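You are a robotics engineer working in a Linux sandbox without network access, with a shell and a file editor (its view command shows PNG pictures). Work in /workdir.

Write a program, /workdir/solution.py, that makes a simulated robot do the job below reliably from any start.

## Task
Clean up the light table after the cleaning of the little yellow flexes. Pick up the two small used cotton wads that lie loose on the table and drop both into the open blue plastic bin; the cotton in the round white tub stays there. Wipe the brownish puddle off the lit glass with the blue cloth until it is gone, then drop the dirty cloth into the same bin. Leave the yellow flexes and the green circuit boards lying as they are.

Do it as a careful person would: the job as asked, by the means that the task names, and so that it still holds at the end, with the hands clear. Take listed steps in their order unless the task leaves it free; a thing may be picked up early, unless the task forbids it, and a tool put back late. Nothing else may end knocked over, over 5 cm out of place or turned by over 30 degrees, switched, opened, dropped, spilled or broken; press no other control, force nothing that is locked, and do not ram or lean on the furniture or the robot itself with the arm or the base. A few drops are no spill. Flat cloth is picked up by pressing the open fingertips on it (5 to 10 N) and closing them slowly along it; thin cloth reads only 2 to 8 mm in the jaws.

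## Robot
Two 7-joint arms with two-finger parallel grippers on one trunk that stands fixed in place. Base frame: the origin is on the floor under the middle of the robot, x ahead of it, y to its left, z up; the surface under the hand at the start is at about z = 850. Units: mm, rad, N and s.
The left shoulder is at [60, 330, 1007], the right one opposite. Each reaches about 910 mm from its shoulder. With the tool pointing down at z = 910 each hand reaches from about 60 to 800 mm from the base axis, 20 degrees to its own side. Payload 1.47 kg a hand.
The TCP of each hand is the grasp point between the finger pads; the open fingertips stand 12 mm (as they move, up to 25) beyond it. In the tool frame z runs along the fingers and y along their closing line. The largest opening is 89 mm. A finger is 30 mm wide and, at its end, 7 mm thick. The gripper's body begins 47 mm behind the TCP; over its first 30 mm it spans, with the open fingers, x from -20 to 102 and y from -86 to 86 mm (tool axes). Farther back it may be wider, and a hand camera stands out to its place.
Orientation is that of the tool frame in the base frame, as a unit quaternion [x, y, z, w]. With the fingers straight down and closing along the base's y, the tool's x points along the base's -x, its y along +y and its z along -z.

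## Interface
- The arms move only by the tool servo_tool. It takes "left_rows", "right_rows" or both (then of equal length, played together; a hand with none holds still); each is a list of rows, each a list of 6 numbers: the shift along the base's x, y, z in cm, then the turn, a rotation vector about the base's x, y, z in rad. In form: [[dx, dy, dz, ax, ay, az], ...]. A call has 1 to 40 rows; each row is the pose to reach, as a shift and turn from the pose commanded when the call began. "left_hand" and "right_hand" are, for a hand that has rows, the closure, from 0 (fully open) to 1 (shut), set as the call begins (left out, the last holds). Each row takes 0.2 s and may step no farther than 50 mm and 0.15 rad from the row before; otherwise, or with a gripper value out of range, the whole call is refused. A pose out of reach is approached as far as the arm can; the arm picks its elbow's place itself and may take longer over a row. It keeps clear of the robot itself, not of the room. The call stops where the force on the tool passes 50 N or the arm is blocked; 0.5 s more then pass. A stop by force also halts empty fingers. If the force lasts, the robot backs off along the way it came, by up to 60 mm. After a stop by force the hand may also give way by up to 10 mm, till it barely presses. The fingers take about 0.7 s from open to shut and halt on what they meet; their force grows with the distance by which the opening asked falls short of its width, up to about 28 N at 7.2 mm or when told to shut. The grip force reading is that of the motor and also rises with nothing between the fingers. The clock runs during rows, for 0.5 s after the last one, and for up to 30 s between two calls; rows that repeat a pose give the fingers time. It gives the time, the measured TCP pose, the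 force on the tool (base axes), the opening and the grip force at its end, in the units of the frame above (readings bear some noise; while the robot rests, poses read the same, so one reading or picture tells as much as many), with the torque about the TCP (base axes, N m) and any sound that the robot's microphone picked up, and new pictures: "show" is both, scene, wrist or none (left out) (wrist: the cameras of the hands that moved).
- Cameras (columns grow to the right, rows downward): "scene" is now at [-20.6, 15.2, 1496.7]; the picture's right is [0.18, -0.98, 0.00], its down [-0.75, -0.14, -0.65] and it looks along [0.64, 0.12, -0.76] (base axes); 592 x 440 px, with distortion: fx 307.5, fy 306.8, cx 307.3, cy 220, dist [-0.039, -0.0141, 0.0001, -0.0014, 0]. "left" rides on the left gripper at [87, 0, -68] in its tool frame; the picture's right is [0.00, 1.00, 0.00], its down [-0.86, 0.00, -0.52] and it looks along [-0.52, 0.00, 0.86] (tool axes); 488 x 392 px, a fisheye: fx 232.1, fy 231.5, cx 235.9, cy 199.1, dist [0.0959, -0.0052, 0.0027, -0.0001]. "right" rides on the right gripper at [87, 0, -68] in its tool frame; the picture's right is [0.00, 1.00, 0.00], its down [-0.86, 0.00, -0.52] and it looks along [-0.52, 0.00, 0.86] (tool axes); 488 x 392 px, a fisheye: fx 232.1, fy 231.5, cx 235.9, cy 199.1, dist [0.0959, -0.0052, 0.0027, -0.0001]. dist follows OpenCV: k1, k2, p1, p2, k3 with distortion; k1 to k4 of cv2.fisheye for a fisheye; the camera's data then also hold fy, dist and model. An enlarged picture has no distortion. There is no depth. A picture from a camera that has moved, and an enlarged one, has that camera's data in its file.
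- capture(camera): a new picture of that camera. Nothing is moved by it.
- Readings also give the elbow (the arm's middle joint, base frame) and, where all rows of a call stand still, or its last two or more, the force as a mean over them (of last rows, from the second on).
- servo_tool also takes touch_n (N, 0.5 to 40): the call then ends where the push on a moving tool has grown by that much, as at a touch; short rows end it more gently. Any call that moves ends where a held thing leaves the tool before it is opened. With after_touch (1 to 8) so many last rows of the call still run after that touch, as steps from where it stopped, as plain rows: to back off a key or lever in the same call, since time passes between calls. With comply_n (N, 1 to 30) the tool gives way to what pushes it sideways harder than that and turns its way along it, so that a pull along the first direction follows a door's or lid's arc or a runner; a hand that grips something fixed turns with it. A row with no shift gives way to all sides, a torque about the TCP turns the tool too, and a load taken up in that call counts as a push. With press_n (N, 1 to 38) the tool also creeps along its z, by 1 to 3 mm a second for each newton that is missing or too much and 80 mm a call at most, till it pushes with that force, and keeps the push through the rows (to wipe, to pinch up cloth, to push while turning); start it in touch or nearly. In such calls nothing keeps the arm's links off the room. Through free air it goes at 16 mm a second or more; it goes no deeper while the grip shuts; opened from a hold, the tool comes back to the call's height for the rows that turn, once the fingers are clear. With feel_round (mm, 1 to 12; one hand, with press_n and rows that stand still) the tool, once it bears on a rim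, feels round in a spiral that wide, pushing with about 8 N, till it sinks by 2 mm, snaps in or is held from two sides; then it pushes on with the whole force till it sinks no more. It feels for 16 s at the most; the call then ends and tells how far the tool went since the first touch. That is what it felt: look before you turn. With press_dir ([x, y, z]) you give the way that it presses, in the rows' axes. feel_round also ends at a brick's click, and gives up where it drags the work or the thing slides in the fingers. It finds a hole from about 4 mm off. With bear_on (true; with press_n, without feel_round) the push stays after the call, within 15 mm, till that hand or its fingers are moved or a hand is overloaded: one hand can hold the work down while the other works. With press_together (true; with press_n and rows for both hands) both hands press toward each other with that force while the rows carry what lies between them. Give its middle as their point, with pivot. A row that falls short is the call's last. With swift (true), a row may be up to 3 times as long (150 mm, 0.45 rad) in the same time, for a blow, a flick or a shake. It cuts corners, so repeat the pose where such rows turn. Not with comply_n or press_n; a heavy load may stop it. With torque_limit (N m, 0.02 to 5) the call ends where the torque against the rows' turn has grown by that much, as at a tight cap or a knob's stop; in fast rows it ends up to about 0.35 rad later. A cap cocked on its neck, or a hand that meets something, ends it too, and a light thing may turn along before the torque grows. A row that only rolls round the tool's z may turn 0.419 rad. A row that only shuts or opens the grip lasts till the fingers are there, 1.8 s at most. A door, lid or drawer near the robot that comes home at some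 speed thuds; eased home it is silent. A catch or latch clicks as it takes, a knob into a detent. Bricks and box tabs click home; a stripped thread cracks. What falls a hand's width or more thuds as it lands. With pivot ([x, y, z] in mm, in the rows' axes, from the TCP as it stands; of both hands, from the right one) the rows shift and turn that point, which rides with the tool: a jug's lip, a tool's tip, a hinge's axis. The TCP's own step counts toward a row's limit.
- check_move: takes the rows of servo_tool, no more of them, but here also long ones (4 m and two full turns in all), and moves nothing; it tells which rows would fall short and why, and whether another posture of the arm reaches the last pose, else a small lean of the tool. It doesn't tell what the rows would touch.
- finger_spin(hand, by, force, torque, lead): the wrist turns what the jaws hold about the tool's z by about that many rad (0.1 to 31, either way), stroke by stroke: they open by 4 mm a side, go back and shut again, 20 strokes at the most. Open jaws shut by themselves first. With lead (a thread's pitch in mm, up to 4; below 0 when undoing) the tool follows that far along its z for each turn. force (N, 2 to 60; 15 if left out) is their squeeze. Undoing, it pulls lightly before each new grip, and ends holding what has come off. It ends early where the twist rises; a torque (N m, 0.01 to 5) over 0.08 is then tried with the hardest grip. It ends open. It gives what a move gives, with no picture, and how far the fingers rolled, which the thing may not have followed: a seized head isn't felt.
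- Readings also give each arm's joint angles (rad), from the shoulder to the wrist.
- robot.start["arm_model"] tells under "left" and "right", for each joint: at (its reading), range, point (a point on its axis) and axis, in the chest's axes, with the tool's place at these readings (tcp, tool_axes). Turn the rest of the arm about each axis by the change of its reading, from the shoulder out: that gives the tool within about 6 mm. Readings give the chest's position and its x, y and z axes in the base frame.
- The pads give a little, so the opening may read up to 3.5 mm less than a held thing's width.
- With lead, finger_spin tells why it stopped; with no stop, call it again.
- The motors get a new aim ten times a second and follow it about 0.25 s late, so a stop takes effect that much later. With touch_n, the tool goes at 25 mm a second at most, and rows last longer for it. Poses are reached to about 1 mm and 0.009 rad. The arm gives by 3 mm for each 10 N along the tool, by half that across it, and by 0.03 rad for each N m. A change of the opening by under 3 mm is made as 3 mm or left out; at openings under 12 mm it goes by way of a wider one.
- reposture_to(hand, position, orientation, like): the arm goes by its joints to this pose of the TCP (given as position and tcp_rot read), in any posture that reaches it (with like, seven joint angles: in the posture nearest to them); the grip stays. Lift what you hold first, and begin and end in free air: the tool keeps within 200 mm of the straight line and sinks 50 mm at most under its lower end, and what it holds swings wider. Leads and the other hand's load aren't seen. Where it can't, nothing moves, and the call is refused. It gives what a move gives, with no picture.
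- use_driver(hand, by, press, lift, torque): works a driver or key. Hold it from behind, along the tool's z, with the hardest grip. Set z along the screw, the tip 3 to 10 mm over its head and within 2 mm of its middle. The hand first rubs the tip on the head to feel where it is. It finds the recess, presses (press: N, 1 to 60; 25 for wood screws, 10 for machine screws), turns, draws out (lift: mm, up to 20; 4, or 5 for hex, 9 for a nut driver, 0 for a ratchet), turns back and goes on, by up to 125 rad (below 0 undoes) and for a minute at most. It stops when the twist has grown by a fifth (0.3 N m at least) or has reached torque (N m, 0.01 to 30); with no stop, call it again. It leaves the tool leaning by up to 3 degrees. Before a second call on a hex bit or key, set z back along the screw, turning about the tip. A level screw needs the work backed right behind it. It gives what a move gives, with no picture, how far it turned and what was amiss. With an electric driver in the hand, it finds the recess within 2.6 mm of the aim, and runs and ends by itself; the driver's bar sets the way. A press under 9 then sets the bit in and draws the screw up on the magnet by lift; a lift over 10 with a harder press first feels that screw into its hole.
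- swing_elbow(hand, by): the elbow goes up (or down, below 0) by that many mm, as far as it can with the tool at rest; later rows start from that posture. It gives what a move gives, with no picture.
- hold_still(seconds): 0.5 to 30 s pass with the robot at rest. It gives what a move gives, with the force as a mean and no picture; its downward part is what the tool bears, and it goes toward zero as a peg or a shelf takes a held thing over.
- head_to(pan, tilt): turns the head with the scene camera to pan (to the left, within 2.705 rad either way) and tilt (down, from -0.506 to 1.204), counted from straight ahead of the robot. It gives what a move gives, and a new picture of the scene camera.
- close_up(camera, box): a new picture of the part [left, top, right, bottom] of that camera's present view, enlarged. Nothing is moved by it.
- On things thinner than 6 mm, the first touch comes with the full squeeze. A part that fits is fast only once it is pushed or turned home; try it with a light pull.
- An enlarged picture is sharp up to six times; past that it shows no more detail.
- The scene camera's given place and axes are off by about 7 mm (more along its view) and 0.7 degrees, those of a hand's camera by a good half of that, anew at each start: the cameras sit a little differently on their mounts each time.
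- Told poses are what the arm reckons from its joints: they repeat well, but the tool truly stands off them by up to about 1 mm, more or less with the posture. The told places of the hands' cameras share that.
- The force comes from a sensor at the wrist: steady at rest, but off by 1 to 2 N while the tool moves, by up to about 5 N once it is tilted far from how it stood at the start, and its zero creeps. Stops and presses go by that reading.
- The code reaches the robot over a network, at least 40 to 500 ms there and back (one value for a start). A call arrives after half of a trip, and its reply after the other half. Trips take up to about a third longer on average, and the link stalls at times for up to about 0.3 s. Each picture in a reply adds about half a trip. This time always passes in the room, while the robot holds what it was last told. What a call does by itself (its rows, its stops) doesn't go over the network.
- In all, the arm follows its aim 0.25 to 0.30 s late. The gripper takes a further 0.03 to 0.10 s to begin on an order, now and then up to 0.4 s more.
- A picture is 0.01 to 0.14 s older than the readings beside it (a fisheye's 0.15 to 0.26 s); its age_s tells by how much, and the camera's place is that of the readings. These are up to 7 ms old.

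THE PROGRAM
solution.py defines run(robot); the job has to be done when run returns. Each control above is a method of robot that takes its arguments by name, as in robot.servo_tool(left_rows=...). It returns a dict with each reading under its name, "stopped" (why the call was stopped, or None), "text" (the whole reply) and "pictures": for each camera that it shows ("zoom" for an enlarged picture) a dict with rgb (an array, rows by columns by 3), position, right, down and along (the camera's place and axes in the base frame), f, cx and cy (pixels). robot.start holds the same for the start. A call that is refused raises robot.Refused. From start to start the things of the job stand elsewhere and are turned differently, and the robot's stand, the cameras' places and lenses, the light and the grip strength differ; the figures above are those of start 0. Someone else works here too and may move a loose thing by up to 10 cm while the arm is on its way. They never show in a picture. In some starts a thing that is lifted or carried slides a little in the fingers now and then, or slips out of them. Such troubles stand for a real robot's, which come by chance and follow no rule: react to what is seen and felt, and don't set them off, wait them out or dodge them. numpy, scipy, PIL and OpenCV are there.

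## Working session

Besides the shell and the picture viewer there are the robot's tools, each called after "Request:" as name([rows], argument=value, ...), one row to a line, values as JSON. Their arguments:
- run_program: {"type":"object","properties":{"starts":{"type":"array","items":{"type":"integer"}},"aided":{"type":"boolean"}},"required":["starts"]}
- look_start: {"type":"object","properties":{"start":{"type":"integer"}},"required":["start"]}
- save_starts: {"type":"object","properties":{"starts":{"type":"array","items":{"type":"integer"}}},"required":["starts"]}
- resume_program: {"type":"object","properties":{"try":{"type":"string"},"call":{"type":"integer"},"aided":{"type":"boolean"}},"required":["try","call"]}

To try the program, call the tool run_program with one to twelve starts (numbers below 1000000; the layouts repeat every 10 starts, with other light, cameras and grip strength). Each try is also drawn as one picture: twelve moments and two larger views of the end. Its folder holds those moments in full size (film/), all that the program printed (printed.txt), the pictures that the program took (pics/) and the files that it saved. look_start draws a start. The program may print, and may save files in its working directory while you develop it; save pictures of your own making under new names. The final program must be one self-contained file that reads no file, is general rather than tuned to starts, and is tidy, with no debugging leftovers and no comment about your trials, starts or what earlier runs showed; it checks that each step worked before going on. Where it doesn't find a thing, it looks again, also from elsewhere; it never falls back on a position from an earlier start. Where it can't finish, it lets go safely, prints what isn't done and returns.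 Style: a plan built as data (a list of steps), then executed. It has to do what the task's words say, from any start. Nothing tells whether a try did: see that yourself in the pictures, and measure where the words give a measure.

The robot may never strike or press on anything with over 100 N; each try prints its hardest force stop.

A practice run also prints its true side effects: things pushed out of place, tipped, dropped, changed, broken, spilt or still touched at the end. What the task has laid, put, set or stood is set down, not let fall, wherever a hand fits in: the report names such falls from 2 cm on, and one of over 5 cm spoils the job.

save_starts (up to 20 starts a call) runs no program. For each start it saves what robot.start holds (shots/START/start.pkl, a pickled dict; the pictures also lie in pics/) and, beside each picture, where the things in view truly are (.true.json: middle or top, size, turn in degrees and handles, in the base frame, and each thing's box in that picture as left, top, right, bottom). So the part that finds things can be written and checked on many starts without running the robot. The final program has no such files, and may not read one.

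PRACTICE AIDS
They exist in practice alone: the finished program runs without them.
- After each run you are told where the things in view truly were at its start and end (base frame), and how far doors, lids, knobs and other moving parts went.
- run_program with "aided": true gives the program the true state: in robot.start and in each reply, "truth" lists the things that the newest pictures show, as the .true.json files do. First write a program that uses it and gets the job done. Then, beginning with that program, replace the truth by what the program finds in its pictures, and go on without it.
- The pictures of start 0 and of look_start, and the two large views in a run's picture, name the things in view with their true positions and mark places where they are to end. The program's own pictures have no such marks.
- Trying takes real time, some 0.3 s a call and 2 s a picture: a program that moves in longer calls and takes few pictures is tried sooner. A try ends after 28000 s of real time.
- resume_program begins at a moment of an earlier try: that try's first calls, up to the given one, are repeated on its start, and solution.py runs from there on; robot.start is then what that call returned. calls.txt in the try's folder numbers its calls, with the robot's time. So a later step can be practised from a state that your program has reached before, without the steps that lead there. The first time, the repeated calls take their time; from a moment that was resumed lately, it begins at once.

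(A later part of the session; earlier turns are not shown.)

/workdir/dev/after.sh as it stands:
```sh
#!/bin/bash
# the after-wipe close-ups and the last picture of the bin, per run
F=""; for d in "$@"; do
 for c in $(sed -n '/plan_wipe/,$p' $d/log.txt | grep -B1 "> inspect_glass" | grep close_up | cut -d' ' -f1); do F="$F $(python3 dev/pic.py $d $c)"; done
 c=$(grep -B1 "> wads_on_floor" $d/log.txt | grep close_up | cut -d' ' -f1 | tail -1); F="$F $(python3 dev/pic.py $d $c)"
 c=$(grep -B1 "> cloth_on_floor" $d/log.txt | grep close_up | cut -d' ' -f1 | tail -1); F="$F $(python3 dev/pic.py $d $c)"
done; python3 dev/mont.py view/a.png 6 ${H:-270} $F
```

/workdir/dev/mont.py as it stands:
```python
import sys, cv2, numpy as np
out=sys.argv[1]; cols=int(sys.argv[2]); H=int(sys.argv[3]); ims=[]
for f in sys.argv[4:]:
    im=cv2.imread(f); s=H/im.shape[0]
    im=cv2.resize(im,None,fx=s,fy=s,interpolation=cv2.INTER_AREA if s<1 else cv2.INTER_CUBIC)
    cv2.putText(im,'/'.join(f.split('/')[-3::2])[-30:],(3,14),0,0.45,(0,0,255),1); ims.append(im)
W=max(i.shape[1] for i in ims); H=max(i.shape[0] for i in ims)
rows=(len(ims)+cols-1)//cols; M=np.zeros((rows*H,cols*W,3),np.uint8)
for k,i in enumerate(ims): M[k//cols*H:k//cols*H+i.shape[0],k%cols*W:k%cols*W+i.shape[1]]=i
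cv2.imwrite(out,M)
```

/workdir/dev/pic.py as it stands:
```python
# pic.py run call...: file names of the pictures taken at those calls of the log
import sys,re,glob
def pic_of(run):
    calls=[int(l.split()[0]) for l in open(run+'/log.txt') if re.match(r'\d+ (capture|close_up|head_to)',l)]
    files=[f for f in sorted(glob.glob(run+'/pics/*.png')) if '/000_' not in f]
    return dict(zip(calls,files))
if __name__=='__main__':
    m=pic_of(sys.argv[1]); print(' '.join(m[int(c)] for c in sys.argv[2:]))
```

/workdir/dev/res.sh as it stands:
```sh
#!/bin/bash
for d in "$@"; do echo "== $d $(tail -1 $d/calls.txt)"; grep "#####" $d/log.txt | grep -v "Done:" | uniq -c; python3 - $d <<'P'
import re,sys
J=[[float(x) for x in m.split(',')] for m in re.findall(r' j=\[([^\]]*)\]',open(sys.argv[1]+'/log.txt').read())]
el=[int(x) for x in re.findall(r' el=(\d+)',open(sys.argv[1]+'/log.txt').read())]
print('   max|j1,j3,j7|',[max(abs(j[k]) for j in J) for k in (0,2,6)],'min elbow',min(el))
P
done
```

Request:
run_program(starts=[70,71,72,73,75,76,77,78], aided=true)

```text
start 70: the program ran to its end; ended at 308 s after 156 calls; force stops 0; side effects: none; picture: runs/032_start70/film.png
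truly, at the start (base frame, mm): used cotton wad middle [530.0, -161.0, 853.0]; parts bin middle [332.0, 154.0, 912.0], turned 95.0 degrees; cotton wad middle [608.0, 160.0, 854.0]; microfibre cloth middle [343.0, -202.0, 851.0], its own corners [[266.0, -128.0, 851.0], [270.0, -275.0, 851.0], [417.0, -275.0, 851.0], [413.0, -128.0, 851.0]], 100% lying open
truly, at the end (base frame, mm): used cotton wad middle [286.0, 147.0, 857.0]; parts bin middle [332.0, 154.0, 912.0], turned 95.0 degrees; cotton wad middle [337.0, 163.0, 858.0]; microfibre cloth middle [319.0, 156.0, 868.0], its own corners [[240.0, 172.0, 855.0], [287.0, 109.0, 855.0], [388.0, 140.0, 856.0], [366.0, 177.0, 855.0]], 36% lying open; driver flex middle [499.0, 564.0, 850.0], turned -18.0 degrees; middle of the flex middle [512.0, 560.0, 850.0], turned to 0.0 degrees (shut 0.0, open 80.0); curled end of the flex middle [539.0, -375.0, 856.0], turned to 1.3 degrees (shut 0.0, open 80.0); curled end of the flex middle [524.0, 556.0, 852.0], turned to 1.3 degrees (shut 0.0, open 80.0); middle of the flex middle [540.0, -362.0, 854.0], turned to 0.0 degrees (shut 0.0, open 80.0); driver flex middle [541.0, -349.0, 854.0], turned -94.0 degrees; clear flex box middle [555.0, -360.0, 864.0], turned -90.0 degrees; curled end of the flex middle [573.0, -373.0, 856.0], turned to 1.3 degrees (shut 0.0, open 80.0); middle of the flex middle [572.0, -360.0, 854.0], turned to 0.0 degrees (shut 0.0, open 80.0); driver flex middle [571.0, -347.0, 854.0], turned -87.0 degrees
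truly, parts that move: middle of the flex turns from 0 (shut) to 80 (open) degrees: 0 at the start, 0 to 0 on the way, 0 at the end; curled end of the flex turns from 0 (shut) to 80 (open) degrees: 1.3 at the start, 1.3 to 1.3 on the way, 1.3 at the end; middle of the flex turns from 0 (shut) to 80 (open) degrees: 0 at the start, 0 to 0 on the way, 0 at the end; curled end of the flex turns from 0 (shut) to 80 (open) degrees: 1.3 at the start, 1.3 to 1.3 on the way, 1.3 at the end; curled end of the flex turns from 0 (shut) to 80 (open) degrees: 1.3 at the start, 1.3 to 1.3 on the way, 1.3 at the end; curled end of the flex turns from 0 (shut) to 80 (open) degrees: 1.3 at the start, 1.3 to 1.3 on the way, 1.3 at the end; middle of the flex turns from 0 (shut) to 80 (open) degrees: 0 at the start, 0 to 0 on the way, 0 at the end; curled end of the flex turns from 0 (shut) to 80 (open) degrees: 1.3 at the start, 1.3 to 1.3 on the way, 1.3 at the end
Done: the bin is found.
Done: the first cotton wad is in the bin.
Done: the second cotton wad is in the bin.
Done: the puddle is wiped off the glass.
Done: the cloth is in the bin.
Done: the hands are clear.

start 71: the program ran to its end; ended at 430 s after 180 calls; force stops 0; side effects: none; picture: runs/032_start71/film.png
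truly, at the start (base frame, mm): used cotton wad middle [530.0, -111.0, 853.0]; parts bin middle [363.0, 246.0, 912.0], turned 21.0 degrees; cotton wad middle [608.0, 210.0, 854.0]; microfibre cloth middle [343.0, -152.0, 851.0], its own corners [[266.0, -78.0, 851.0], [270.0, -225.0, 851.0], [417.0, -225.0, 851.0], [413.0, -78.0, 851.0]], 100% lying open; curled end of the flex middle [539.0, -325.0, 856.0], turned to 1.3 degrees (shut 0.0, open 80.0); middle of the flex middle [540.0, -312.0, 854.0], turned to 0.0 degrees (shut 0.0, open 80.0); clear flex box middle [555.0, -310.0, 864.0], turned -90.0 degrees; driver flex middle [541.0, -299.0, 854.0], turned -94.0 degrees; curled end of the flex middle [573.0, -323.0, 856.0], turned to 1.3 degrees (shut 0.0, open 80.0); middle of the flex middle [572.0, -310.0, 854.0], turned to 0.0 degrees (shut 0.0, open 80.0); driver flex middle [571.0, -297.0, 854.0], turned -87.0 degrees; solvent dish middle [750.0, -305.0, 970.0], slid to -0.0 (shut 0.0, open 6.0); dispenser lid middle [786.0, -305.0, 999.0], turned to 115.0 degrees (shut 0.0, open 115.0)
truly, at the end (base frame, mm): used cotton wad middle [336.0, 317.0, 859.0]; parts bin middle [363.0, 246.0, 912.0], turned 21.0 degrees; cotton wad middle [395.0, 209.0, 858.0]; microfibre cloth middle [371.0, 254.0, 865.0], its own corners [[397.0, 281.0, 859.0], [319.0, 303.0, 856.0], [338.0, 186.0, 855.0], [398.0, 217.0, 864.0]], 43% lying open; driver flex middle [499.0, 614.0, 850.0], turned -18.0 degrees; curled end of the flex middle [539.0, -325.0, 856.0], turned to 1.3 degrees (shut 0.0, open 80.0); middle of the flex middle [512.0, 610.0, 850.0], turned to 0.0 degrees (shut 0.0, open 80.0); curled end of the flex middle [524.0, 606.0, 852.0], turned to 1.3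 degrees (shut 0.0, open 80.0); middle of the flex middle [540.0, -312.0, 854.0], turned to 0.0 degrees (shut 0.0, open 80.0); driver flex middle [541.0, -299.0, 854.0], turned -94.0 degrees; clear flex box middle [555.0, -310.0, 864.0], turned -90.0 degrees
truly, parts that move: curled end of the flex turns from 0 (shut) to 80 (open) degrees: 1.3 at the start, 1.3 to 1.3 on the way, 1.3 at the end; middle of the flex turns from 0 (shut) to 80 (open) degrees: 0 at the start, 0 to 0 on the way, 0 at the end; curled end of the flex turns from 0 (shut) to 80 (open) degrees: 1.3 at the start, 1.3 to 1.3 on the way, 1.3 at the end; middle of the flex turns from 0 (shut) to 80 (open) degrees: 0 at the start, 0 to 0 on the way, 0 at the end; solvent dish slides from 0 (shut) to 6 (open) mm: -0 at the start, -0 to -0 on the way, -0 at the end; dispenser lid turns from 0 (shut) to 115 (open) degrees: 115 at the start, 115 to 115 on the way, 115 at the end; middle of the flex turns from 0 (shut) to 80 (open) degrees: 0 at the start, 0 to 0 on the way, 0 at the end; curled end of the flex turns from 0 (shut) to 80 (open) degrees: 1.3 at the start, 1.3 to 1.3 on the way, 1.3 at the end
Done: the bin is found.
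Done: the first cotton wad is in the bin.
Done: the second cotton wad is in the bin.
Setback: some of the puddle is left.
Done: the puddle is wiped off the glass.
Done: the cloth is in the bin.
Done: the hands are clear.

start 72: the program ran to its end; ended at 335 s after 163 calls; force stops 0; side effects: none; picture: runs/032_start72/film.png
truly, at the start (base frame, mm): used cotton wad middle [530.0, -111.0, 853.0]; parts bin middle [341.0, 223.0, 912.0], turned 129.0 degrees; cotton wad middle [608.0, 210.0, 854.0]; microfibre cloth middle [343.0, -152.0, 851.0], its own corners [[266.0, -78.0, 851.0], [270.0, -225.0, 851.0], [417.0, -225.0, 851.0], [413.0, -78.0, 851.0]], 100% lying open; curled end of the flex middle [539.0, -325.0, 856.0], turned to 1.3 degrees (shut 0.0, open 80.0); middle of the flex middle [540.0, -312.0, 854.0], turned to 0.0 degrees (shut 0.0, open 80.0); clear flex box middle [555.0, -310.0, 864.0], turned -90.0 degrees; curled end of the flex middle [573.0, -323.0, 856.0], turned to 1.3 degrees (shut 0.0, open 80.0); middle of the flex middle [572.0, -310.0, 854.0], turned to 0.0 degrees (shut 0.0, open 80.0); driver flex middle [571.0, -297.0, 854.0], turned -87.0 degrees
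truly, at the end (base frame, mm): parts bin middle [341.0, 223.0, 912.0], turned 129.0 degrees; cotton wad middle [344.0, 234.0, 858.0]; microfibre cloth middle [339.0, 219.0, 868.0], its own corners [[402.0, 231.0, 855.0], [379.0, 277.0, 855.0], [293.0, 249.0, 856.0], [308.0, 175.0, 855.0]], 37% lying open; curled end of the flex middle [539.0, -325.0, 856.0], turned to 1.3 degrees (shut 0.0, open 80.0); curled end of the flex middle [524.0, 606.0, 852.0], turned to 1.3 degrees (shut 0.0, open 80.0); middle of the flex middle [540.0, -312.0, 854.0], turned to 0.0 degrees (shut 0.0, open 80.0); driver flex middle [541.0, -299.0, 854.0], turned -94.0 degrees; clear flex box middle [555.0, -310.0, 864.0], turned -90.0 degrees
truly, parts that move: curled end of the flex turns from 0 (shut) to 80 (open) degrees: 1.3 at the start, 1.3 to 1.3 on the way, 1.3 at the end; middle of the flex turns from 0 (shut) to 80 (open) degrees: 0 at the start, 0 to 0 on the way, 0 at the end; curled end of the flex turns from 0 (shut) to 80 (open) degrees: 1.3 at the start, 1.3 to 1.3 on the way, 1.3 at the end; middle of the flex turns from 0 (shut) to 80 (open) degrees: 0 at the start, 0 to 0 on the way, 0 at the end; middle of the flex turns from 0 (shut) to 80 (open) degrees: 0 at the start, 0 to 0 on the way, 0 at the end; curled end of the flex turns from 0 (shut) to 80 (open) degrees: 1.3 at the start, 1.3 to 1.3 on the way, 1.3 at the end; middle of the flex turns from 0 (shut) to 80 (open) degrees: 0 at the start, 0 to 0 on the way, 0 at the end; curled end of the flex turns from 0 (shut) to 80 (open) degrees: 1.3 at the start, 1.3 to 1.3 on the way, 1.3 at the end
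Done: the bin is found.
Done: the first cotton wad is in the bin.
Done: the second cotton wad is in the bin.
Done: the puddle is wiped off the glass.
Done: the cloth is in the bin.
Done: the hands are clear.

start 73: the program ran to its end; ended at 294 s after 155 calls; force stops 0; side effects: none; picture: runs/032_start73/film.png
truly, at the start (base frame, mm): used cotton wad middle [530.0, -111.0, 853.0]; parts bin middle [380.0, 60.0, 912.0], turned 11.0 degrees; cotton wad middle [608.0, 210.0, 854.0]; microfibre cloth middle [343.0, -152.0, 851.0], its own corners [[266.0, -78.0, 851.0], [270.0, -225.0, 851.0], [417.0, -225.0, 851.0], [413.0, -78.0, 851.0]], 100% lying open; driver flex middle [541.0, -299.0, 854.0], turned -94.0 degrees; middle of the flex middle [540.0, -312.0, 854.0], turned to 0.0 degrees (shut 0.0, open 80.0); clear flex box middle [555.0, -310.0, 864.0], turned -90.0 degrees; curled end of the flex middle [539.0, -325.0, 856.0], turned to 1.3 degrees (shut 0.0, open 80.0); driver flex middle [571.0, -297.0, 854.0], turned -87.0 degrees; middle of the flex middle [572.0, -310.0, 854.0], turned to 0.0 degrees (shut 0.0, open 80.0); curled end of the flex middle [573.0, -323.0, 856.0], turned to 1.3 degrees (shut 0.0, open 80.0); driver flex middle [597.0, 253.0, 850.0], turned -28.0 degrees
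truly, at the end (base frame, mm): used cotton wad middle [314.0, 93.0, 857.0]; parts bin middle [380.0, 60.0, 912.0], turned 11.0 degrees; cotton wad middle [393.0, 39.0, 858.0]; microfibre cloth middle [383.0, 72.0, 866.0], its own corners [[355.0, 143.0, 855.0], [363.0, 8.0, 855.0], [410.0, 31.0, 861.0], [408.0, 97.0, 856.0]], 36% lying open; driver flex middle [499.0, 614.0, 850.0], turned -18.0 degrees; curled end of the flex middle [539.0, -325.0, 856.0], turned to 1.3 degrees (shut 0.0, open 80.0); middle of the flex middle [512.0, 610.0, 850.0], turned to 0.0 degrees (shut 0.0, open 80.0); curled end of the flex middle [525.0, 606.0, 852.0], turned to 1.3 degrees (shut 0.0, open 80.0); middle of the flex middle [540.0, -312.0, 854.0], turned to 0.0 degrees (shut 0.0, open 80.0); driver flex middle [541.0, -299.0, 854.0], turned -94.0 degrees; clear flex box middle [555.0, -310.0, 864.0], turned -90.0 degrees
truly, parts that move: middle of the flex turns from 0 (shut) to 80 (open) degrees: 0 at the start, 0 to 0 on the way, 0 at the end; curled end of the flex turns from 0 (shut) to 80 (open) degrees: 1.3 at the start, 1.3 to 1.3 on the way, 1.3 at the end; middle of the flex turns from 0 (shut) to 80 (open) degrees: 0 at the start, 0 to 0 on the way, 0 at the end; curled end of the flex turns from 0 (shut) to 80 (open) degrees: 1.3 at the start, 1.3 to 1.3 on the way, 1.3 at the end; middle of the flex turns from 0 (shut) to 80 (open) degrees: 0 at the start, 0 to 0 on the way, 0 at the end; curled end of the flex turns from 0 (shut) to 80 (open) degrees: 1.3 at the start, 1.3 to 1.3 on the way, 1.3 at the end; middle of the flex turns from 0 (shut) to 80 (open) degrees: 0 at the start, 0 to 0 on the way, 0 at the end; curled end of the flex turns from 0 (shut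) to 80 (open) degrees: 1.3 at the start, 1.3 to 1.3 on the way, 1.3 at the end
Done: the bin is found.
Done: the first cotton wad is in the bin.
Done: the second cotton wad is in the bin.
Done: the puddle is wiped off the glass.
Done: the cloth is in the bin.
Done: the hands are clear.

start 75: the program ran to its end; ended at 364 s after 160 calls; force stops 0; side effects: none; picture: runs/032_start75/film.png
truly, at the start (base frame, mm): used cotton wad middle [530.0, -61.0, 853.0]; parts bin middle [572.0, 355.0, 912.0], turned -141.0 degrees; microfibre cloth middle [343.0, -102.0, 851.0], its own corners [[266.0, -28.0, 851.0], [270.0, -175.0, 851.0], [417.0, -175.0, 851.0], [413.0, -28.0, 851.0]], 100% lying open; driver flex middle [541.0, -249.0, 854.0], turned -94.0 degrees; middle of the flex middle [540.0, -262.0, 854.0], turned to 0.0 degrees (shut 0.0, open 80.0); clear flex box middle [555.0, -260.0, 864.0], turned -90.0 degrees; curled end of the flex middle [539.0, -275.0, 856.0], turned to 1.3 degrees (shut 0.0, open 80.0)
truly, at the end (base frame, mm): parts bin middle [572.0, 355.0, 912.0], turned -141.0 degrees; cotton wad middle [584.0, 362.0, 858.0]; microfibre cloth middle [570.0, 355.0, 866.0], its own corners [[525.0, 425.0, 855.0], [587.0, 297.0, 855.0], [611.0, 306.0, 863.0], [571.0, 410.0, 856.0]], 34% lying open
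truly, parts that move: middle of the flex turns from 0 (shut) to 80 (open) degrees: 0 at the start, 0 to 0 on the way, 0 at the end; curled end of the flex turns from 0 (shut) to 80 (open) degrees: 1.3 at the start, 1.3 to 1.4 on the way, 1.3 at the end; curled end of the flex turns from 0 (shut) to 80 (open) degrees: 1.3 at the start, 1.3 to 1.4 on the way, 1.4 at the end; curled end of the flex turns from 0 (shut) to 80 (open) degrees: 1.3 at the start, 1.3 to 1.3 on the way, 1.3 at the end; tweezer leg turns from 0 (shut) to 4 (open) degrees: -0 at the start, -0 to -0 on the way, -0 at the end; middle of the flex turns from 0 (shut) to 80 (open) degrees: 0 at the start, 0 to 0 on the way, 0 at the end; middle of the flex turns from 0 (shut) to 80 (open) degrees: 0 at the start, 0 to 0 on the way, 0 at the end; curled end of the flex turns from 0 (shut) to 80 (open) degrees: 1.3 at the start, 1.3 to 1.3 on the way, 1.3 at the end
Done: the bin is found.
Done: the first cotton wad is in the bin.
Done: the second cotton wad is in the bin.
Done: the puddle is wiped off the glass.
Done: the cloth is in the bin.
Done: the hands are clear.

start 76: the program ran to its end; ended at 397 s after 195 calls; force stops 0; side effects: none; picture: runs/032_start76/film.png
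truly, at the start (base frame, mm): used cotton wad middle [530.0, -111.0, 853.0]; parts bin middle [334.0, 76.0, 912.0], turned 81.0 degrees; cotton wad middle [608.0, 210.0, 854.0]; microfibre cloth middle [343.0, -152.0, 851.0], its own corners [[266.0, -78.0, 851.0], [270.0, -225.0, 851.0], [417.0, -225.0, 851.0], [413.0, -78.0, 851.0]], 100% lying open; driver flex middle [541.0, -299.0, 854.0], turned -94.0 degrees; middle of the flex middle [540.0, -312.0, 854.0], turned to 0.0 degrees (shut 0.0, open 80.0); clear flex box middle [555.0, -310.0, 864.0], turned -90.0 degrees; curled end of the flex middle [539.0, -325.0, 856.0], turned to 1.3 degrees (shut 0.0, open 80.0); driver flex middle [571.0, -297.0, 854.0], turned -87.0 degrees; middle of the flex middle [572.0, -310.0, 854.0], turned to 0.0 degrees (shut 0.0, open 80.0); curled end of the flex middle [573.0, -323.0, 856.0], turned to 1.3 degrees (shut 0.0, open 80.0)
truly, at the end (base frame, mm): parts bin middle [334.0, 76.0, 912.0], turned 81.0 degrees; microfibre cloth middle [328.0, 79.0, 866.0], its own corners [[276.0, 50.0, 855.0], [368.0, 40.0, 855.0], [397.0, 82.0, 858.0], [260.0, 91.0, 862.0]], 31% lying open; driver flex middle [499.0, 614.0, 850.0], turned -18.0 degrees; curled end of the flex middle [539.0, -325.0, 856.0], turned to 1.3 degrees (shut 0.0, open 80.0); middle of the flex middle [512.0, 610.0, 850.0], turned to 0.0 degrees (shut 0.0, open 80.0); curled end of the flex middle [525.0, 606.0, 852.0], turned to 1.3 degrees (shut 0.0, open 80.0); middle of the flex middle [540.0, -312.0, 854.0], turned to 0.0 degrees (shut 0.0, open 80.0); driver flex middle [541.0, -299.0, 854.0], turned -94.0 degrees; clear flex box middle [555.0, -310.0, 864.0], turned -90.0 degrees
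truly, parts that move: middle of the flex turns from 0 (shut) to 80 (open) degrees: 0 at the start, 0 to 0 on the way, 0 at the end; curled end of the flex turns from 0 (shut) to 80 (open) degrees: 1.3 at the start, 1.3 to 1.3 on the way, 1.3 at the end; middle of the flex turns from 0 (shut) to 80 (open) degrees: 0 at the start, 0 to 0 on the way, 0 at the end; curled end of the flex turns from 0 (shut) to 80 (open) degrees: 1.3 at the start, 1.3 to 1.3 on the way, 1.3 at the end; middle of the flex turns from 0 (shut) to 80 (open) degrees: 0 at the start, 0 to 0 on the way, 0 at the end; curled end of the flex turns from 0 (shut) to 80 (open) degrees: 1.3 at the start, 1.3 to 1.3 on the way, 1.3 at the end; curled end of the flex turns from 0 (shut) to 80 (open) degrees: 1.3 at the start, 1.3 to 1.3 on the way, 1.3 at the end; middle of the flex turns from 0 (shut) to 80 (open) degrees: 0 at the start, 0 to 0 on the way, 0 at the end
Done: the bin is found.
Done: the first cotton wad is in the bin.
Done: the second cotton wad is in the bin.
Setback: some of the puddle is left.
Done: the puddle is wiped off the glass.
Done: the cloth is in the bin.
Done: the hands are clear.

start 77: the program ran to its end; ended at 411 s after 176 calls; force stops 0; side effects: none; picture: runs/032_start77/film.png
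truly, at the start (base frame, mm): used cotton wad middle [530.0, -161.0, 853.0]; parts bin middle [311.0, 216.0, 912.0], turned 22.0 degrees; cotton wad middle [608.0, 160.0, 854.0]; microfibre cloth middle [343.0, -202.0, 851.0], its own corners [[266.0, -128.0, 851.0], [270.0, -275.0, 851.0], [417.0, -275.0, 851.0], [413.0, -128.0, 851.0]], 100% lying open; curled end of the flex middle [539.0, -375.0, 856.0], turned to 1.3 degrees (shut 0.0, open 80.0); middle of the flex middle [540.0, -362.0, 854.0], turned to 0.0 degrees (shut 0.0, open 80.0); clear flex box middle [555.0, -360.0, 864.0], turned -90.0 degrees; driver flex middle [597.0, 204.0, 850.0], turned -28.0 degrees; driver flex middle [571.0, -347.0, 854.0], turned -87.0 degrees; middle of the flex middle [572.0, -360.0, 854.0], turned to 0.0 degrees (shut 0.0, open 80.0); curled end of the flex middle [573.0, -373.0, 856.0], turned to 1.3 degrees (shut 0.0, open 80.0); middle of the flex middle [608.0, 197.0, 850.0], turned to 0.0 degrees (shut 0.0, open 80.0); curled end of the flex middle [620.0, 191.0, 852.0], turned to 1.3 degrees (shut 0.0, open 80.0)
truly, at the end (base frame, mm): used cotton wad middle [256.0, 260.0, 858.0]; parts bin middle [311.0, 216.0, 912.0], turned 22.0 degrees; cotton wad middle [327.0, 193.0, 858.0]; microfibre cloth middle [308.0, 221.0, 866.0], its own corners [[324.0, 151.0, 855.0], [336.0, 166.0, 855.0], [291.0, 298.0, 855.0], [273.0, 250.0, 855.0]], 36% lying open; driver flex middle [499.0, 564.0, 850.0], turned -18.0 degrees; middle of the flex middle [512.0, 560.0, 850.0], turned to 0.0 degrees (shut 0.0, open 80.0); curled end of the flex middle [539.0, -375.0, 856.0], turned to 1.3 degrees (shut 0.0, open 80.0); curled end of the flex middle [524.0, 556.0,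 852.0], turned to 1.3 degrees (shut 0.0, open 80.0); middle of the flex middle [540.0, -362.0, 854.0], turned to 0.0 degrees (shut 0.0, open 80.0); driver flex middle [541.0, -349.0, 854.0], turned -94.0 degrees; clear flex box middle [555.0, -360.0, 864.0], turned -90.0 degrees; curled end of the flex middle [573.0, -373.0, 856.0], turned to 1.3 degrees (shut 0.0, open 80.0); middle of the flex middle [572.0, -360.0, 854.0], turned to 0.0 degrees (shut 0.0, open 80.0)
truly, parts that move: curled end of the flex turns from 0 (shut) to 80 (open) degrees: 1.3 at the start, 1.3 to 1.3 on the way, 1.3 at the end; middle of the flex turns from 0 (shut) to 80 (open) degrees: 0 at the start, 0 to 0 on the way, 0 at the end; middle of the flex turns from 0 (shut) to 80 (open) degrees: 0 at the start, 0 to 0 on the way, 0 at the end; curled end of the flex turns from 0 (shut) to 80 (open) degrees: 1.3 at the start, 1.3 to 1.3 on the way, 1.3 at the end; middle of the flex turns from 0 (shut) to 80 (open) degrees: 0 at the start, 0 to 0 on the way, 0 at the end; curled end of the flex turns from 0 (shut) to 80 (open) degrees: 1.3 at the start, 1.3 to 1.3 on the way, 1.3 at the end; middle of the flex turns from 0 (shut) to 80 (open) degrees: 0 at the start, 0 to 0 on the way, 0 at the end; curled end of the flex turns from 0 (shut) to 80 (open) degrees: 1.3 at the start, 1.3 to 1.3 on the way, 1.3 at the end
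Done: the bin is found.
Done: the first cotton wad is in the bin.
Done: the second cotton wad is in the bin.
Done: the puddle is wiped off the glass.
Done: the cloth is in the bin.
Done: the hands are clear.

start 78: the program ran to its end; ended at 305 s after 146 calls; force stops 0; side effects: none; picture: runs/032_start78/film.png
truly, at the start (base frame, mm): used cotton wad middle [530.0, -211.0, 853.0]; parts bin middle [262.0, 62.0, 912.0], turned 8.0 degrees; cotton wad middle [608.0, 110.0, 854.0]; microfibre cloth middle [343.0, -252.0, 851.0], its own corners [[266.0, -178.0, 851.0], [270.0, -325.0, 851.0], [417.0, -325.0, 851.0], [413.0, -178.0, 851.0]], 100% lying open; driver flex middle [597.0, 153.0, 850.0], turned -28.0 degrees; middle of the flex middle [608.0, 147.0, 850.0], turned to 0.0 degrees (shut 0.0, open 80.0); curled end of the flex middle [620.0, 141.0, 852.0], turned to 1.3 degrees (shut 0.0, open 80.0)
truly, at the end (base frame, mm): used cotton wad middle [260.0, 93.0, 859.0]; parts bin middle [262.0, 62.0, 912.0], turned 8.0 degrees; cotton wad middle [264.0, 40.0, 858.0]; microfibre cloth middle [266.0, 68.0, 869.0], its own corners [[250.0, -5.0, 855.0], [283.0, 30.0, 858.0], [264.0, 143.0, 855.0], [255.0, 71.0, 855.0]], 32% lying open; driver flex middle [499.0, 514.0, 850.0], turned -18.0 degrees; middle of the flex middle [512.0, 510.0, 850.0], turned to 0.0 degrees (shut 0.0, open 80.0); curled end of the flex middle [525.0, 506.0, 852.0], turned to 1.3 degrees (shut 0.0, open 80.0); curled end of the flex middle [539.0, -425.0, 856.0], turned to 1.3 degrees (shut 0.0, open 80.0); middle of the flex middle [540.0, -412.0, 854.0], turned to 0.0 degrees (shut 0.0, open 80.0); driver flex middle [541.0, -399.0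, 854.0], turned -94.0 degrees; clear flex box middle [555.0, -410.0, 864.0], turned -90.0 degrees; curled end of the flex middle [573.0, -423.0, 856.0], turned to 1.3 degrees (shut 0.0, open 80.0); middle of the flex middle [572.0, -410.0, 854.0], turned to 0.0 degrees (shut 0.0, open 80.0); driver flex middle [571.0, -397.0, 854.0], turned -87.0 degrees; notched circuit board middle [564.0, 522.0, 851.0], turned -79.0 degrees
truly, parts that move: middle of the flex turns from 0 (shut) to 80 (open) degrees: 0 at the start, 0 to 0 on the way, 0 at the end; curled end of the flex turns from 0 (shut) to 80 (open) degrees: 1.3 at the start, 1.3 to 1.3 on the way, 1.3 at the end; middle of the flex turns from 0 (shut) to 80 (open) degrees: 0 at the start, 0 to 0 on the way, 0 at the end; curled end of the flex turns from 0 (shut) to 80 (open) degrees: 1.3 at the start, 1.3 to 1.3 on the way, 1.3 at the end; curled end of the flex turns from 0 (shut) to 80 (open) degrees: 1.3 at the start, 1.3 to 1.3 on the way, 1.3 at the end; curled end of the flex turns from 0 (shut) to 80 (open) degrees: 1.3 at the start, 1.3 to 1.3 on the way, 1.3 at the end; middle of the flex turns from 0 (shut) to 80 (open) degrees: 0 at the start, 0 to 0 on the way, 0 at the end; tweezer leg turns from 0 (shut) to 4 (open) degrees: -0 at the start, -0 to -0 on the way, -0 at the end
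Done: the bin is found.
Done: the first cotton wad is in the bin.
Done: the second cotton wad is in the bin.
Done: the puddle is wiped off the glass.
Done: the cloth is in the bin.
Done: the hands are clear.
```

```bash
cd /workdir && dev/res.sh runs/032_*; grep -h "FAULT" runs/032_*/log.txt | cut -c1-260; dev/after.sh runs/032_*; for s in 71 76; do grep -n "inspect_glass\|plan_wipe\|close_up" runs/032_start$s/log.txt | grep -B1 "inspect_glass" | cut -c1-150; done
```

```text
== runs/032_start70 156 307.6 s swing_elbow
   max|j1,j3,j7| [0.8, 1.0, 1.9] min elbow 1217
== runs/032_start71 180 429.6 s servo_tool
      1 ##### Setback: some of the puddle is left.
   max|j1,j3,j7| [0.9, 1.0, 1.9] min elbow 1163
== runs/032_start72 163 335.1 s servo_tool
   max|j1,j3,j7| [1.0, 1.1, 2.2] min elbow 1225
== runs/032_start73 155 294.1 s swing_elbow
   max|j1,j3,j7| [0.9, 1.1, 2.1] min elbow 1208
== runs/032_start75 160 363.8 s servo_tool
   max|j1,j3,j7| [0.7, 0.9, 2.4] min elbow 1200
== runs/032_start76 195 396.7 s swing_elbow
      1 ##### Setback: some of the puddle is left.
   max|j1,j3,j7| [1.2, 1.0, 2.1] min elbow 1044
== runs/032_start77 176 410.5 s swing_elbow
   max|j1,j3,j7| [1.1, 0.8, 1.9] min elbow 1195
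== runs/032_start78 146 305.0 s servo_tool
   max|j1,j3,j7| [0.7, 0.9, 2.1] min elbow 1230
!!!!! FAULT cameras {'scene': ([2.8, -2.0, -17.7], [-0.91, -0.94, 0.92]), 'left': ([-1.2, 8.2, -7.2], [0.14, -0.81, 0.37]), 'right': ([6.6, 6.9, 5.5], [0.03, 0.87, -0.23])}
!!!!! FAULT cameras {'scene': ([-16.0, 7.1, -4.1], [0.58, 0.98, 1.12]), 'left': ([-4.0, -3.0, 9.8], [0.5, 0.36, -0.66]), 'right': ([3.2, -9.9, -3.6], [-0.67, 0.57, 0.17])}
!!!!! FAULT cameras {'scene': ([10.6, -6.2, -13.2], [1.27, 0.8, -0.56]), 'left': ([3.7, -10.3, 1.2], [-0.63, 0.59, -0.25]), 'right': ([2.2, -10.5, 2.5], [-0.15, -0.03, -0.89])}
!!!!! FAULT cameras {'scene': ([17.5, 1.8, 4.0], [0.2, -1.53, 0.43]), 'left': ([-5.4, 9.1, 3.1], [-0.42, -0.6, 0.52]), 'right': ([5.7, -0.7, -9.4], [-0.65, 0.34, -0.53])}
!!!!! FAULT cameras {'scene': ([-5.8, 14.7, -8.7], [0.53, -0.97, -1.16]), 'left': ([5.5, -3.4, 8.9], [0.43, 0.04, 0.79]), 'right': ([5.3, -6.5, 7.1], [-0.01, -0.36, 0.82])}
!!!!! FAULT cameras {'scene': ([-16.4, -3.3, 6.6], [-1.49, -0.21, 0.54]), 'left': ([6.3, 2.5, -8.6], [-0.04, 0.87, -0.24]), 'right': ([4.7, 7.1, -6.9], [0.9, -0.0, 0.0])}
!!!!! FAULT cameras {'scene': ([-6.5, 7.4, 15.1], [0.8, -1.36, 0.25]), 'left': ([3.1, -9.8, -4.0], [0.09, 0.5, -0.74]), 'right': ([-5.3, -9.7, 0.3], [0.48, -0.41, 0.64])}
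!!!!! FAULT cameras {'scene': ([-0.6, 17.7, 3.0], [-1.24, 0.47, -0.89]), 'left': ([-4.5, 4.7, 8.9], [0.5, -0.42, 0.63]), 'right': ([5.0, 1.3, 9.7], [0.67, -0.38, -0.46])}
137:85 close_up {'camera': 'left', 'box': [140, 52, 338, 225]}
138:   > inspect_glass None (0.1s)
--
232:141 close_up {'camera': 'right', 'box': [167, 23, 324, 225]}
233:   > inspect_glass None (0.1s)
--
275:164 close_up {'camera': 'right', 'box': [167, 22, 324, 225]}
276:   > inspect_glass None (0.1s)
148:97 close_up {'camera': 'left', 'box': [146, 57, 265, 201]}
149:   > inspect_glass None (0.1s)
--
224:141 close_up {'camera': 'right', 'box': [154, 57, 262, 200]}
225:   > inspect_glass None (0.1s)
--
268:165 close_up {'camera': 'right', 'box': [155, 56, 263, 199]}
269:   > inspect_glass None (0.1s)
```

View /workdir/view/a.png

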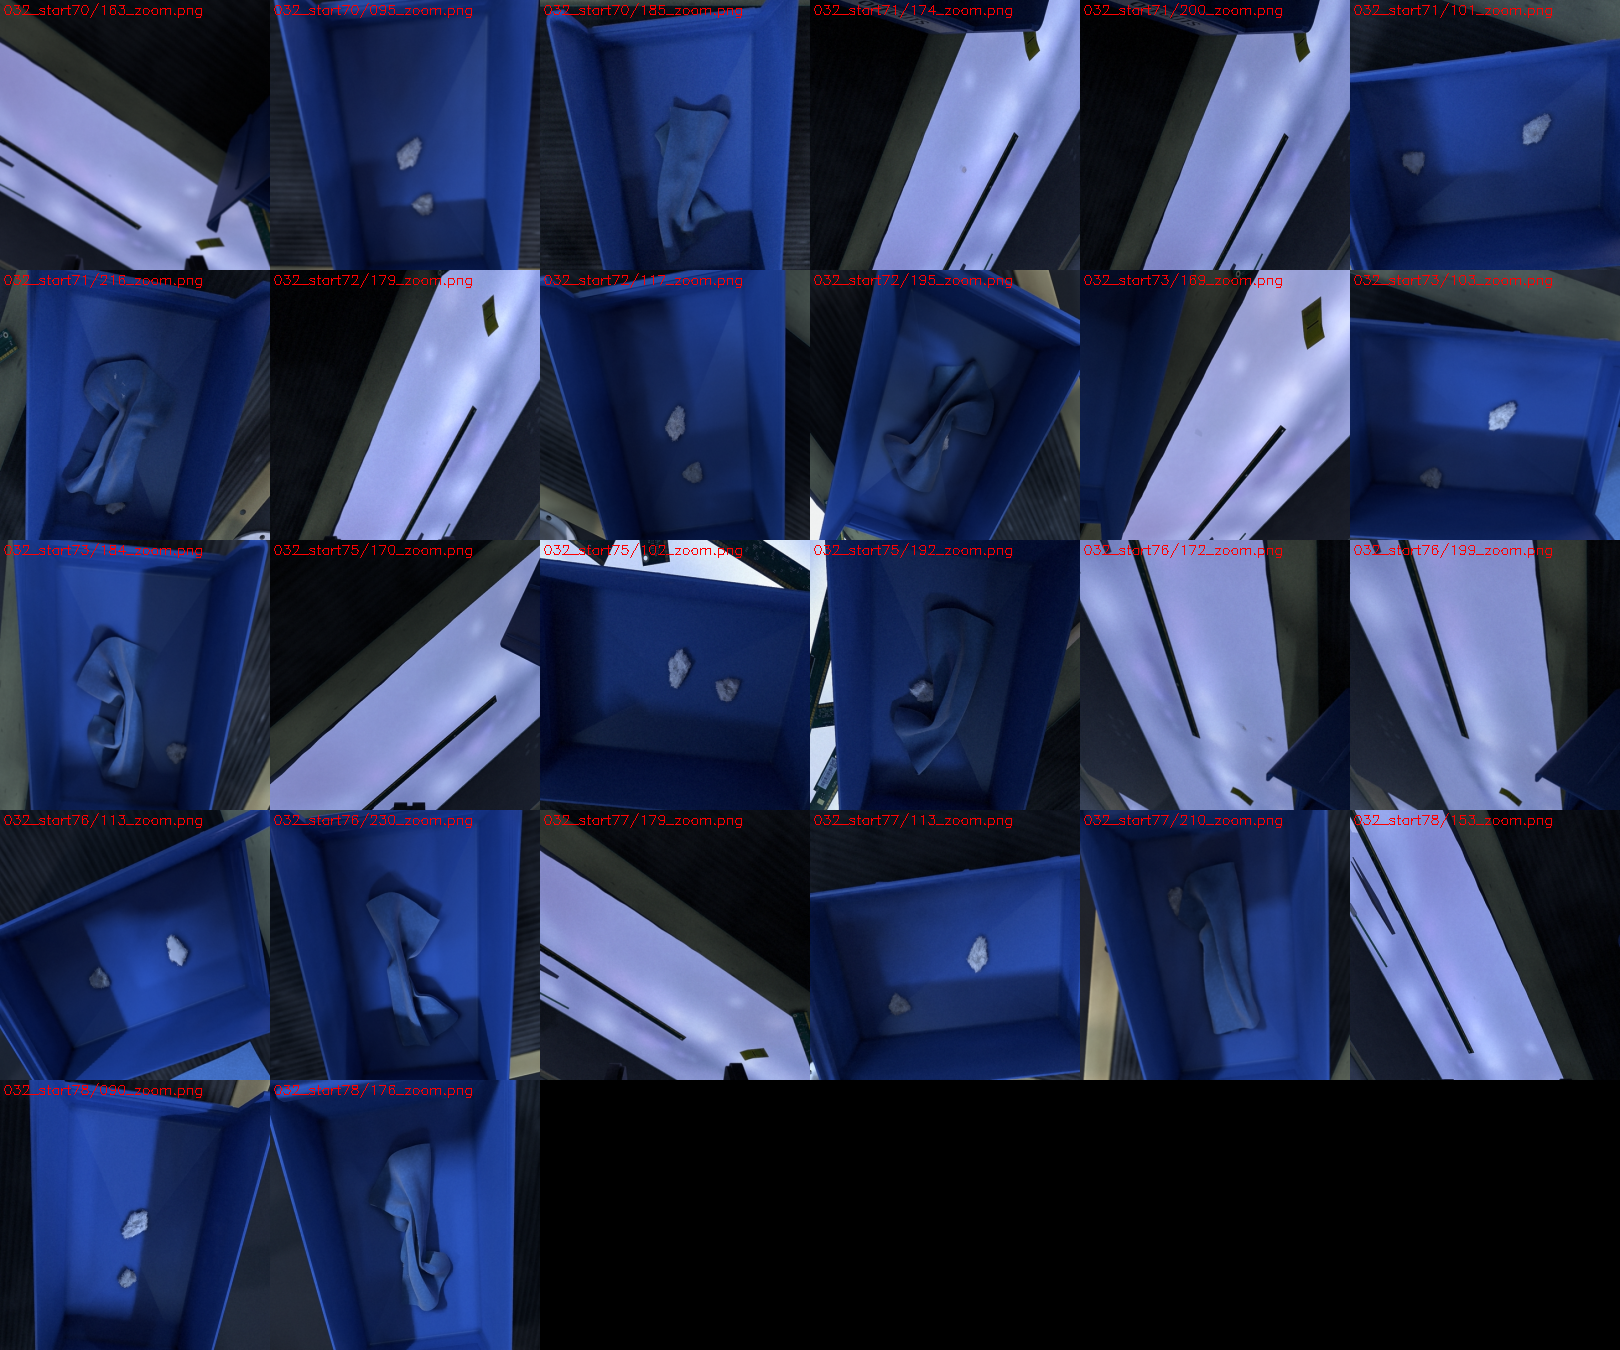

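```bash
cd /workdir && cat dev/io_.py; cat dev/t35.py; grep -n "inspect_glass\|plan_wipe" runs/032_start73/log.txt | cut -c1-700; python3 dev/mont.py view/a.png 3 520 runs/032_start73/pics/169_zoom.png runs/032_start71/pics/174_zoom.png runs/032_start76/pics/172_zoom.png
```

```text
import json, glob, cv2, numpy as np, os
def load(f):
    d = json.load(open(f[:-4] + '.json'))
    d = {k: (np.array(v) if isinstance(v, list) else v) for k, v in d.items()}
    d['rgb'] = cv2.imread(f)[:, :, ::-1].copy(); d['file'] = f
    return d
def pics(run, pat='*'):
    return [load(f) for f in sorted(glob.glob(f'{run}/pics/{pat}.png'))]
def mont(ims, cols, out, scale=1):
    H = max(i.shape[0] for i in ims); W = max(i.shape[1] for i in ims)
    M = np.zeros(((len(ims) + cols - 1) // cols * H, cols * W, 3), np.uint8)
    for k, i in enumerate(ims):
        if i.ndim == 2: i = np.dstack([i] * 3)
        M[k // cols * H:k // cols * H + i.shape[0], k % cols * W:k % cols * W + i.shape[1]] = i
    if scale != 1: M = cv2.resize(M, None, fx=scale, fy=scale, interpolation=cv2.INTER_AREA if scale < 1 else cv2.INTER_NEAREST)
    cv2.imwrite(out, M[:, :, ::-1])
# the puddle in the head's first enlarged view
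import sys; sys.path.insert(0,'dev')
from t34 import *
out=[]
for run,f,mid,k in firsts():
    if k: continue
    m=pic_of(run); last=[g for c,g in sorted(m.items()) if g<f and 'zoom' in g][-1]; p=load(last)
    if p['position'][2]<1400: continue
    v=TopView(p,(640,-10),(220,270),1.0,WAD_Z); B=blobs(find_liquid(v),450)
    out.append((run[5:],[(int(b.sum()),int(np.linalg.norm(v.xy[b].mean(0)-mid))) for b in B]))
print(out)
143:   > inspect_glass None (0.1s)
183:   > plan_wipe [[559.29, 77.83, 875.02, 3.14, 0.0, 0.0], [559.29, 23.83, 875.02, 3.14, 0.0, 0.0], [557.79, 77.83, 875.02, 3.14, 0.0, 0.0], [557.79, 23.83, 875.02, 3.14, 0.0, 0.0]] (2.3s)
224:   > inspect_glass None (0.1s)
```

View /workdir/view/a.png

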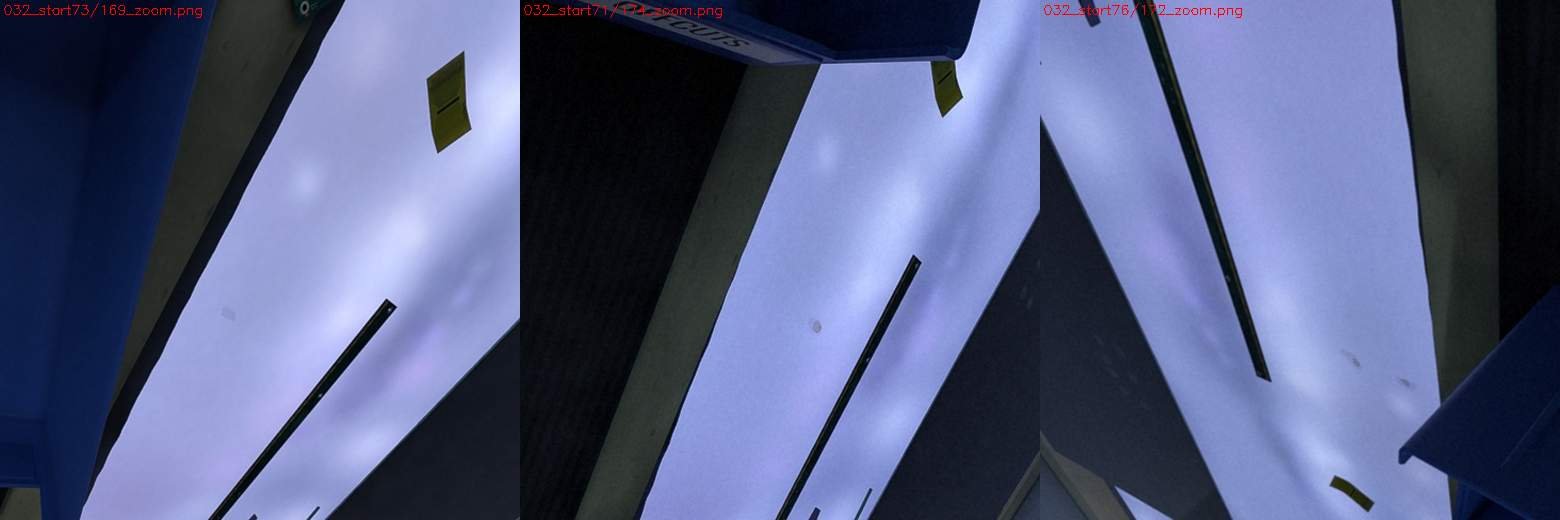

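```bash
cd /workdir && cat dev/t34.py | head -40; cat dev/t33.py | head -40; cat dev/after.sh; cat dev/pic.py
```

```text
import sys; sys.path.insert(0,'dev')
from t29 import *
import t17
np.set_printoptions(suppress=True,precision=2,linewidth=200)
def firsts():
    for run in sorted(glob.glob('runs/0[1-9][0-9]_*')):
        try: L=open(run+'/log.txt').read()
        except Exception: continue
        g=re.search(r'plan_wipe (\[.*\]) \(',L)
        if not g: continue
        mid=np.array(json.loads(g[1]))[:,:2].mean(axis=0); m=pic_of(run); k=0
        for l in L.split('\n'):
            g=re.match(r"(\d+) close_up",l)
            if g: call=int(g[1])
            if '> inspect_glass None' in l and call in m: yield run,m[call],mid,k; k+=1
if __name__=='__main__':
  rows=[]
  for run,f,mid,k in firsts():
    if k: continue
    v=TopView(load(f),mid,200,1.5); lit=v.lit(); light=v.tones[...,0]; glass=lit&(light>=np.percentile(light[lit],35)); G=np.median(v.tones[glass],axis=0)
    m=(np.linalg.norm(v.xy-mid,axis=-1)<22)&v.seen; T=v.tones[m]
    rows.append([*G,*np.median(T,axis=0),np.percentile(T[:,1],5),*(np.median(T,axis=0)-G),np.percentile(T[:,1],5)-G[1],np.percentile(T[:,2]-T[:,1],95)-(G[2]-G[1]),G[0]-np.percentile(T[:,0],95)])
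  print(len(rows))
  for n,r in zip('Glight Gred Gblue light red blue red5 dlight dred dblue dred5 ddepth95 dimmer5'.split(),np.percentile(rows,[0,5,25,50,75,95,100],axis=0).T): print(n.ljust(9),r)
import sys; sys.path.insert(0,'dev')
from t34 import *
CASTS['warm']=(1.2,1,0.95); CASTS['dark']=(0.85,)*3; CASTS['bright']=(1.15,)*3
def wet(p,middle):
    view = TopView(p, middle, 200, GLASS_CELL)
    off = np.linalg.norm(view.xy - middle, axis=-1)
    wet = (find_liquid(view) & (off < 130)) | (find_specks(view) & (off < 95))
    hidden=view.sample(view.lit() | wet, square(middle, 25)[:, :2]).mean() < 0.6
    pts=view.xy[np.any([wet & False] + blobs(wet, 25 / GLASS_CELL ** 2), axis=0)]
    return -1 if hidden else int(len(pts)*2.25)
print(list(CASTS)); pre=[]; n=0
for run,f,mid,k in firsts():
    p=load(f); r=[wet(cast(p,g),mid) for g in CASTS.values()]
    if k==0: pre.append(r)
    else:
        n+=1
        if any(r): print(f[5:],r)
print(n,'after;',len(pre),'before:'); print(np.percentile(pre,[0,10,50,100],axis=0))
#!/bin/bash
# the after-wipe close-ups and the last picture of the bin, per run
F=""; for d in "$@"; do
 for c in $(sed -n '/plan_wipe/,$p' $d/log.txt | grep -B1 "> inspect_glass" | grep close_up | cut -d' ' -f1); do F="$F $(python3 dev/pic.py $d $c)"; done
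 c=$(grep -B1 "> wads_on_floor" $d/log.txt | grep close_up | cut -d' ' -f1 | tail -1); F="$F $(python3 dev/pic.py $d $c)"
 c=$(grep -B1 "> cloth_on_floor" $d/log.txt | grep close_up | cut -d' ' -f1 | tail -1); F="$F $(python3 dev/pic.py $d $c)"
done; python3 dev/mont.py view/a.png 6 ${H:-270} $F
# pic.py run call...: file names of the pictures taken at those calls of the log
import sys,re,glob
def pic_of(run):
    calls=[int(l.split()[0]) for l in open(run+'/log.txt') if re.match(r'\d+ (capture|close_up|head_to)',l)]
    files=[f for f in sorted(glob.glob(run+'/pics/*.png')) if '/000_' not in f]
    return dict(zip(calls,files))
if __name__=='__main__':
    m=pic_of(sys.argv[1]); print(' '.join(m[int(c)] for c in sys.argv[2:]))
```

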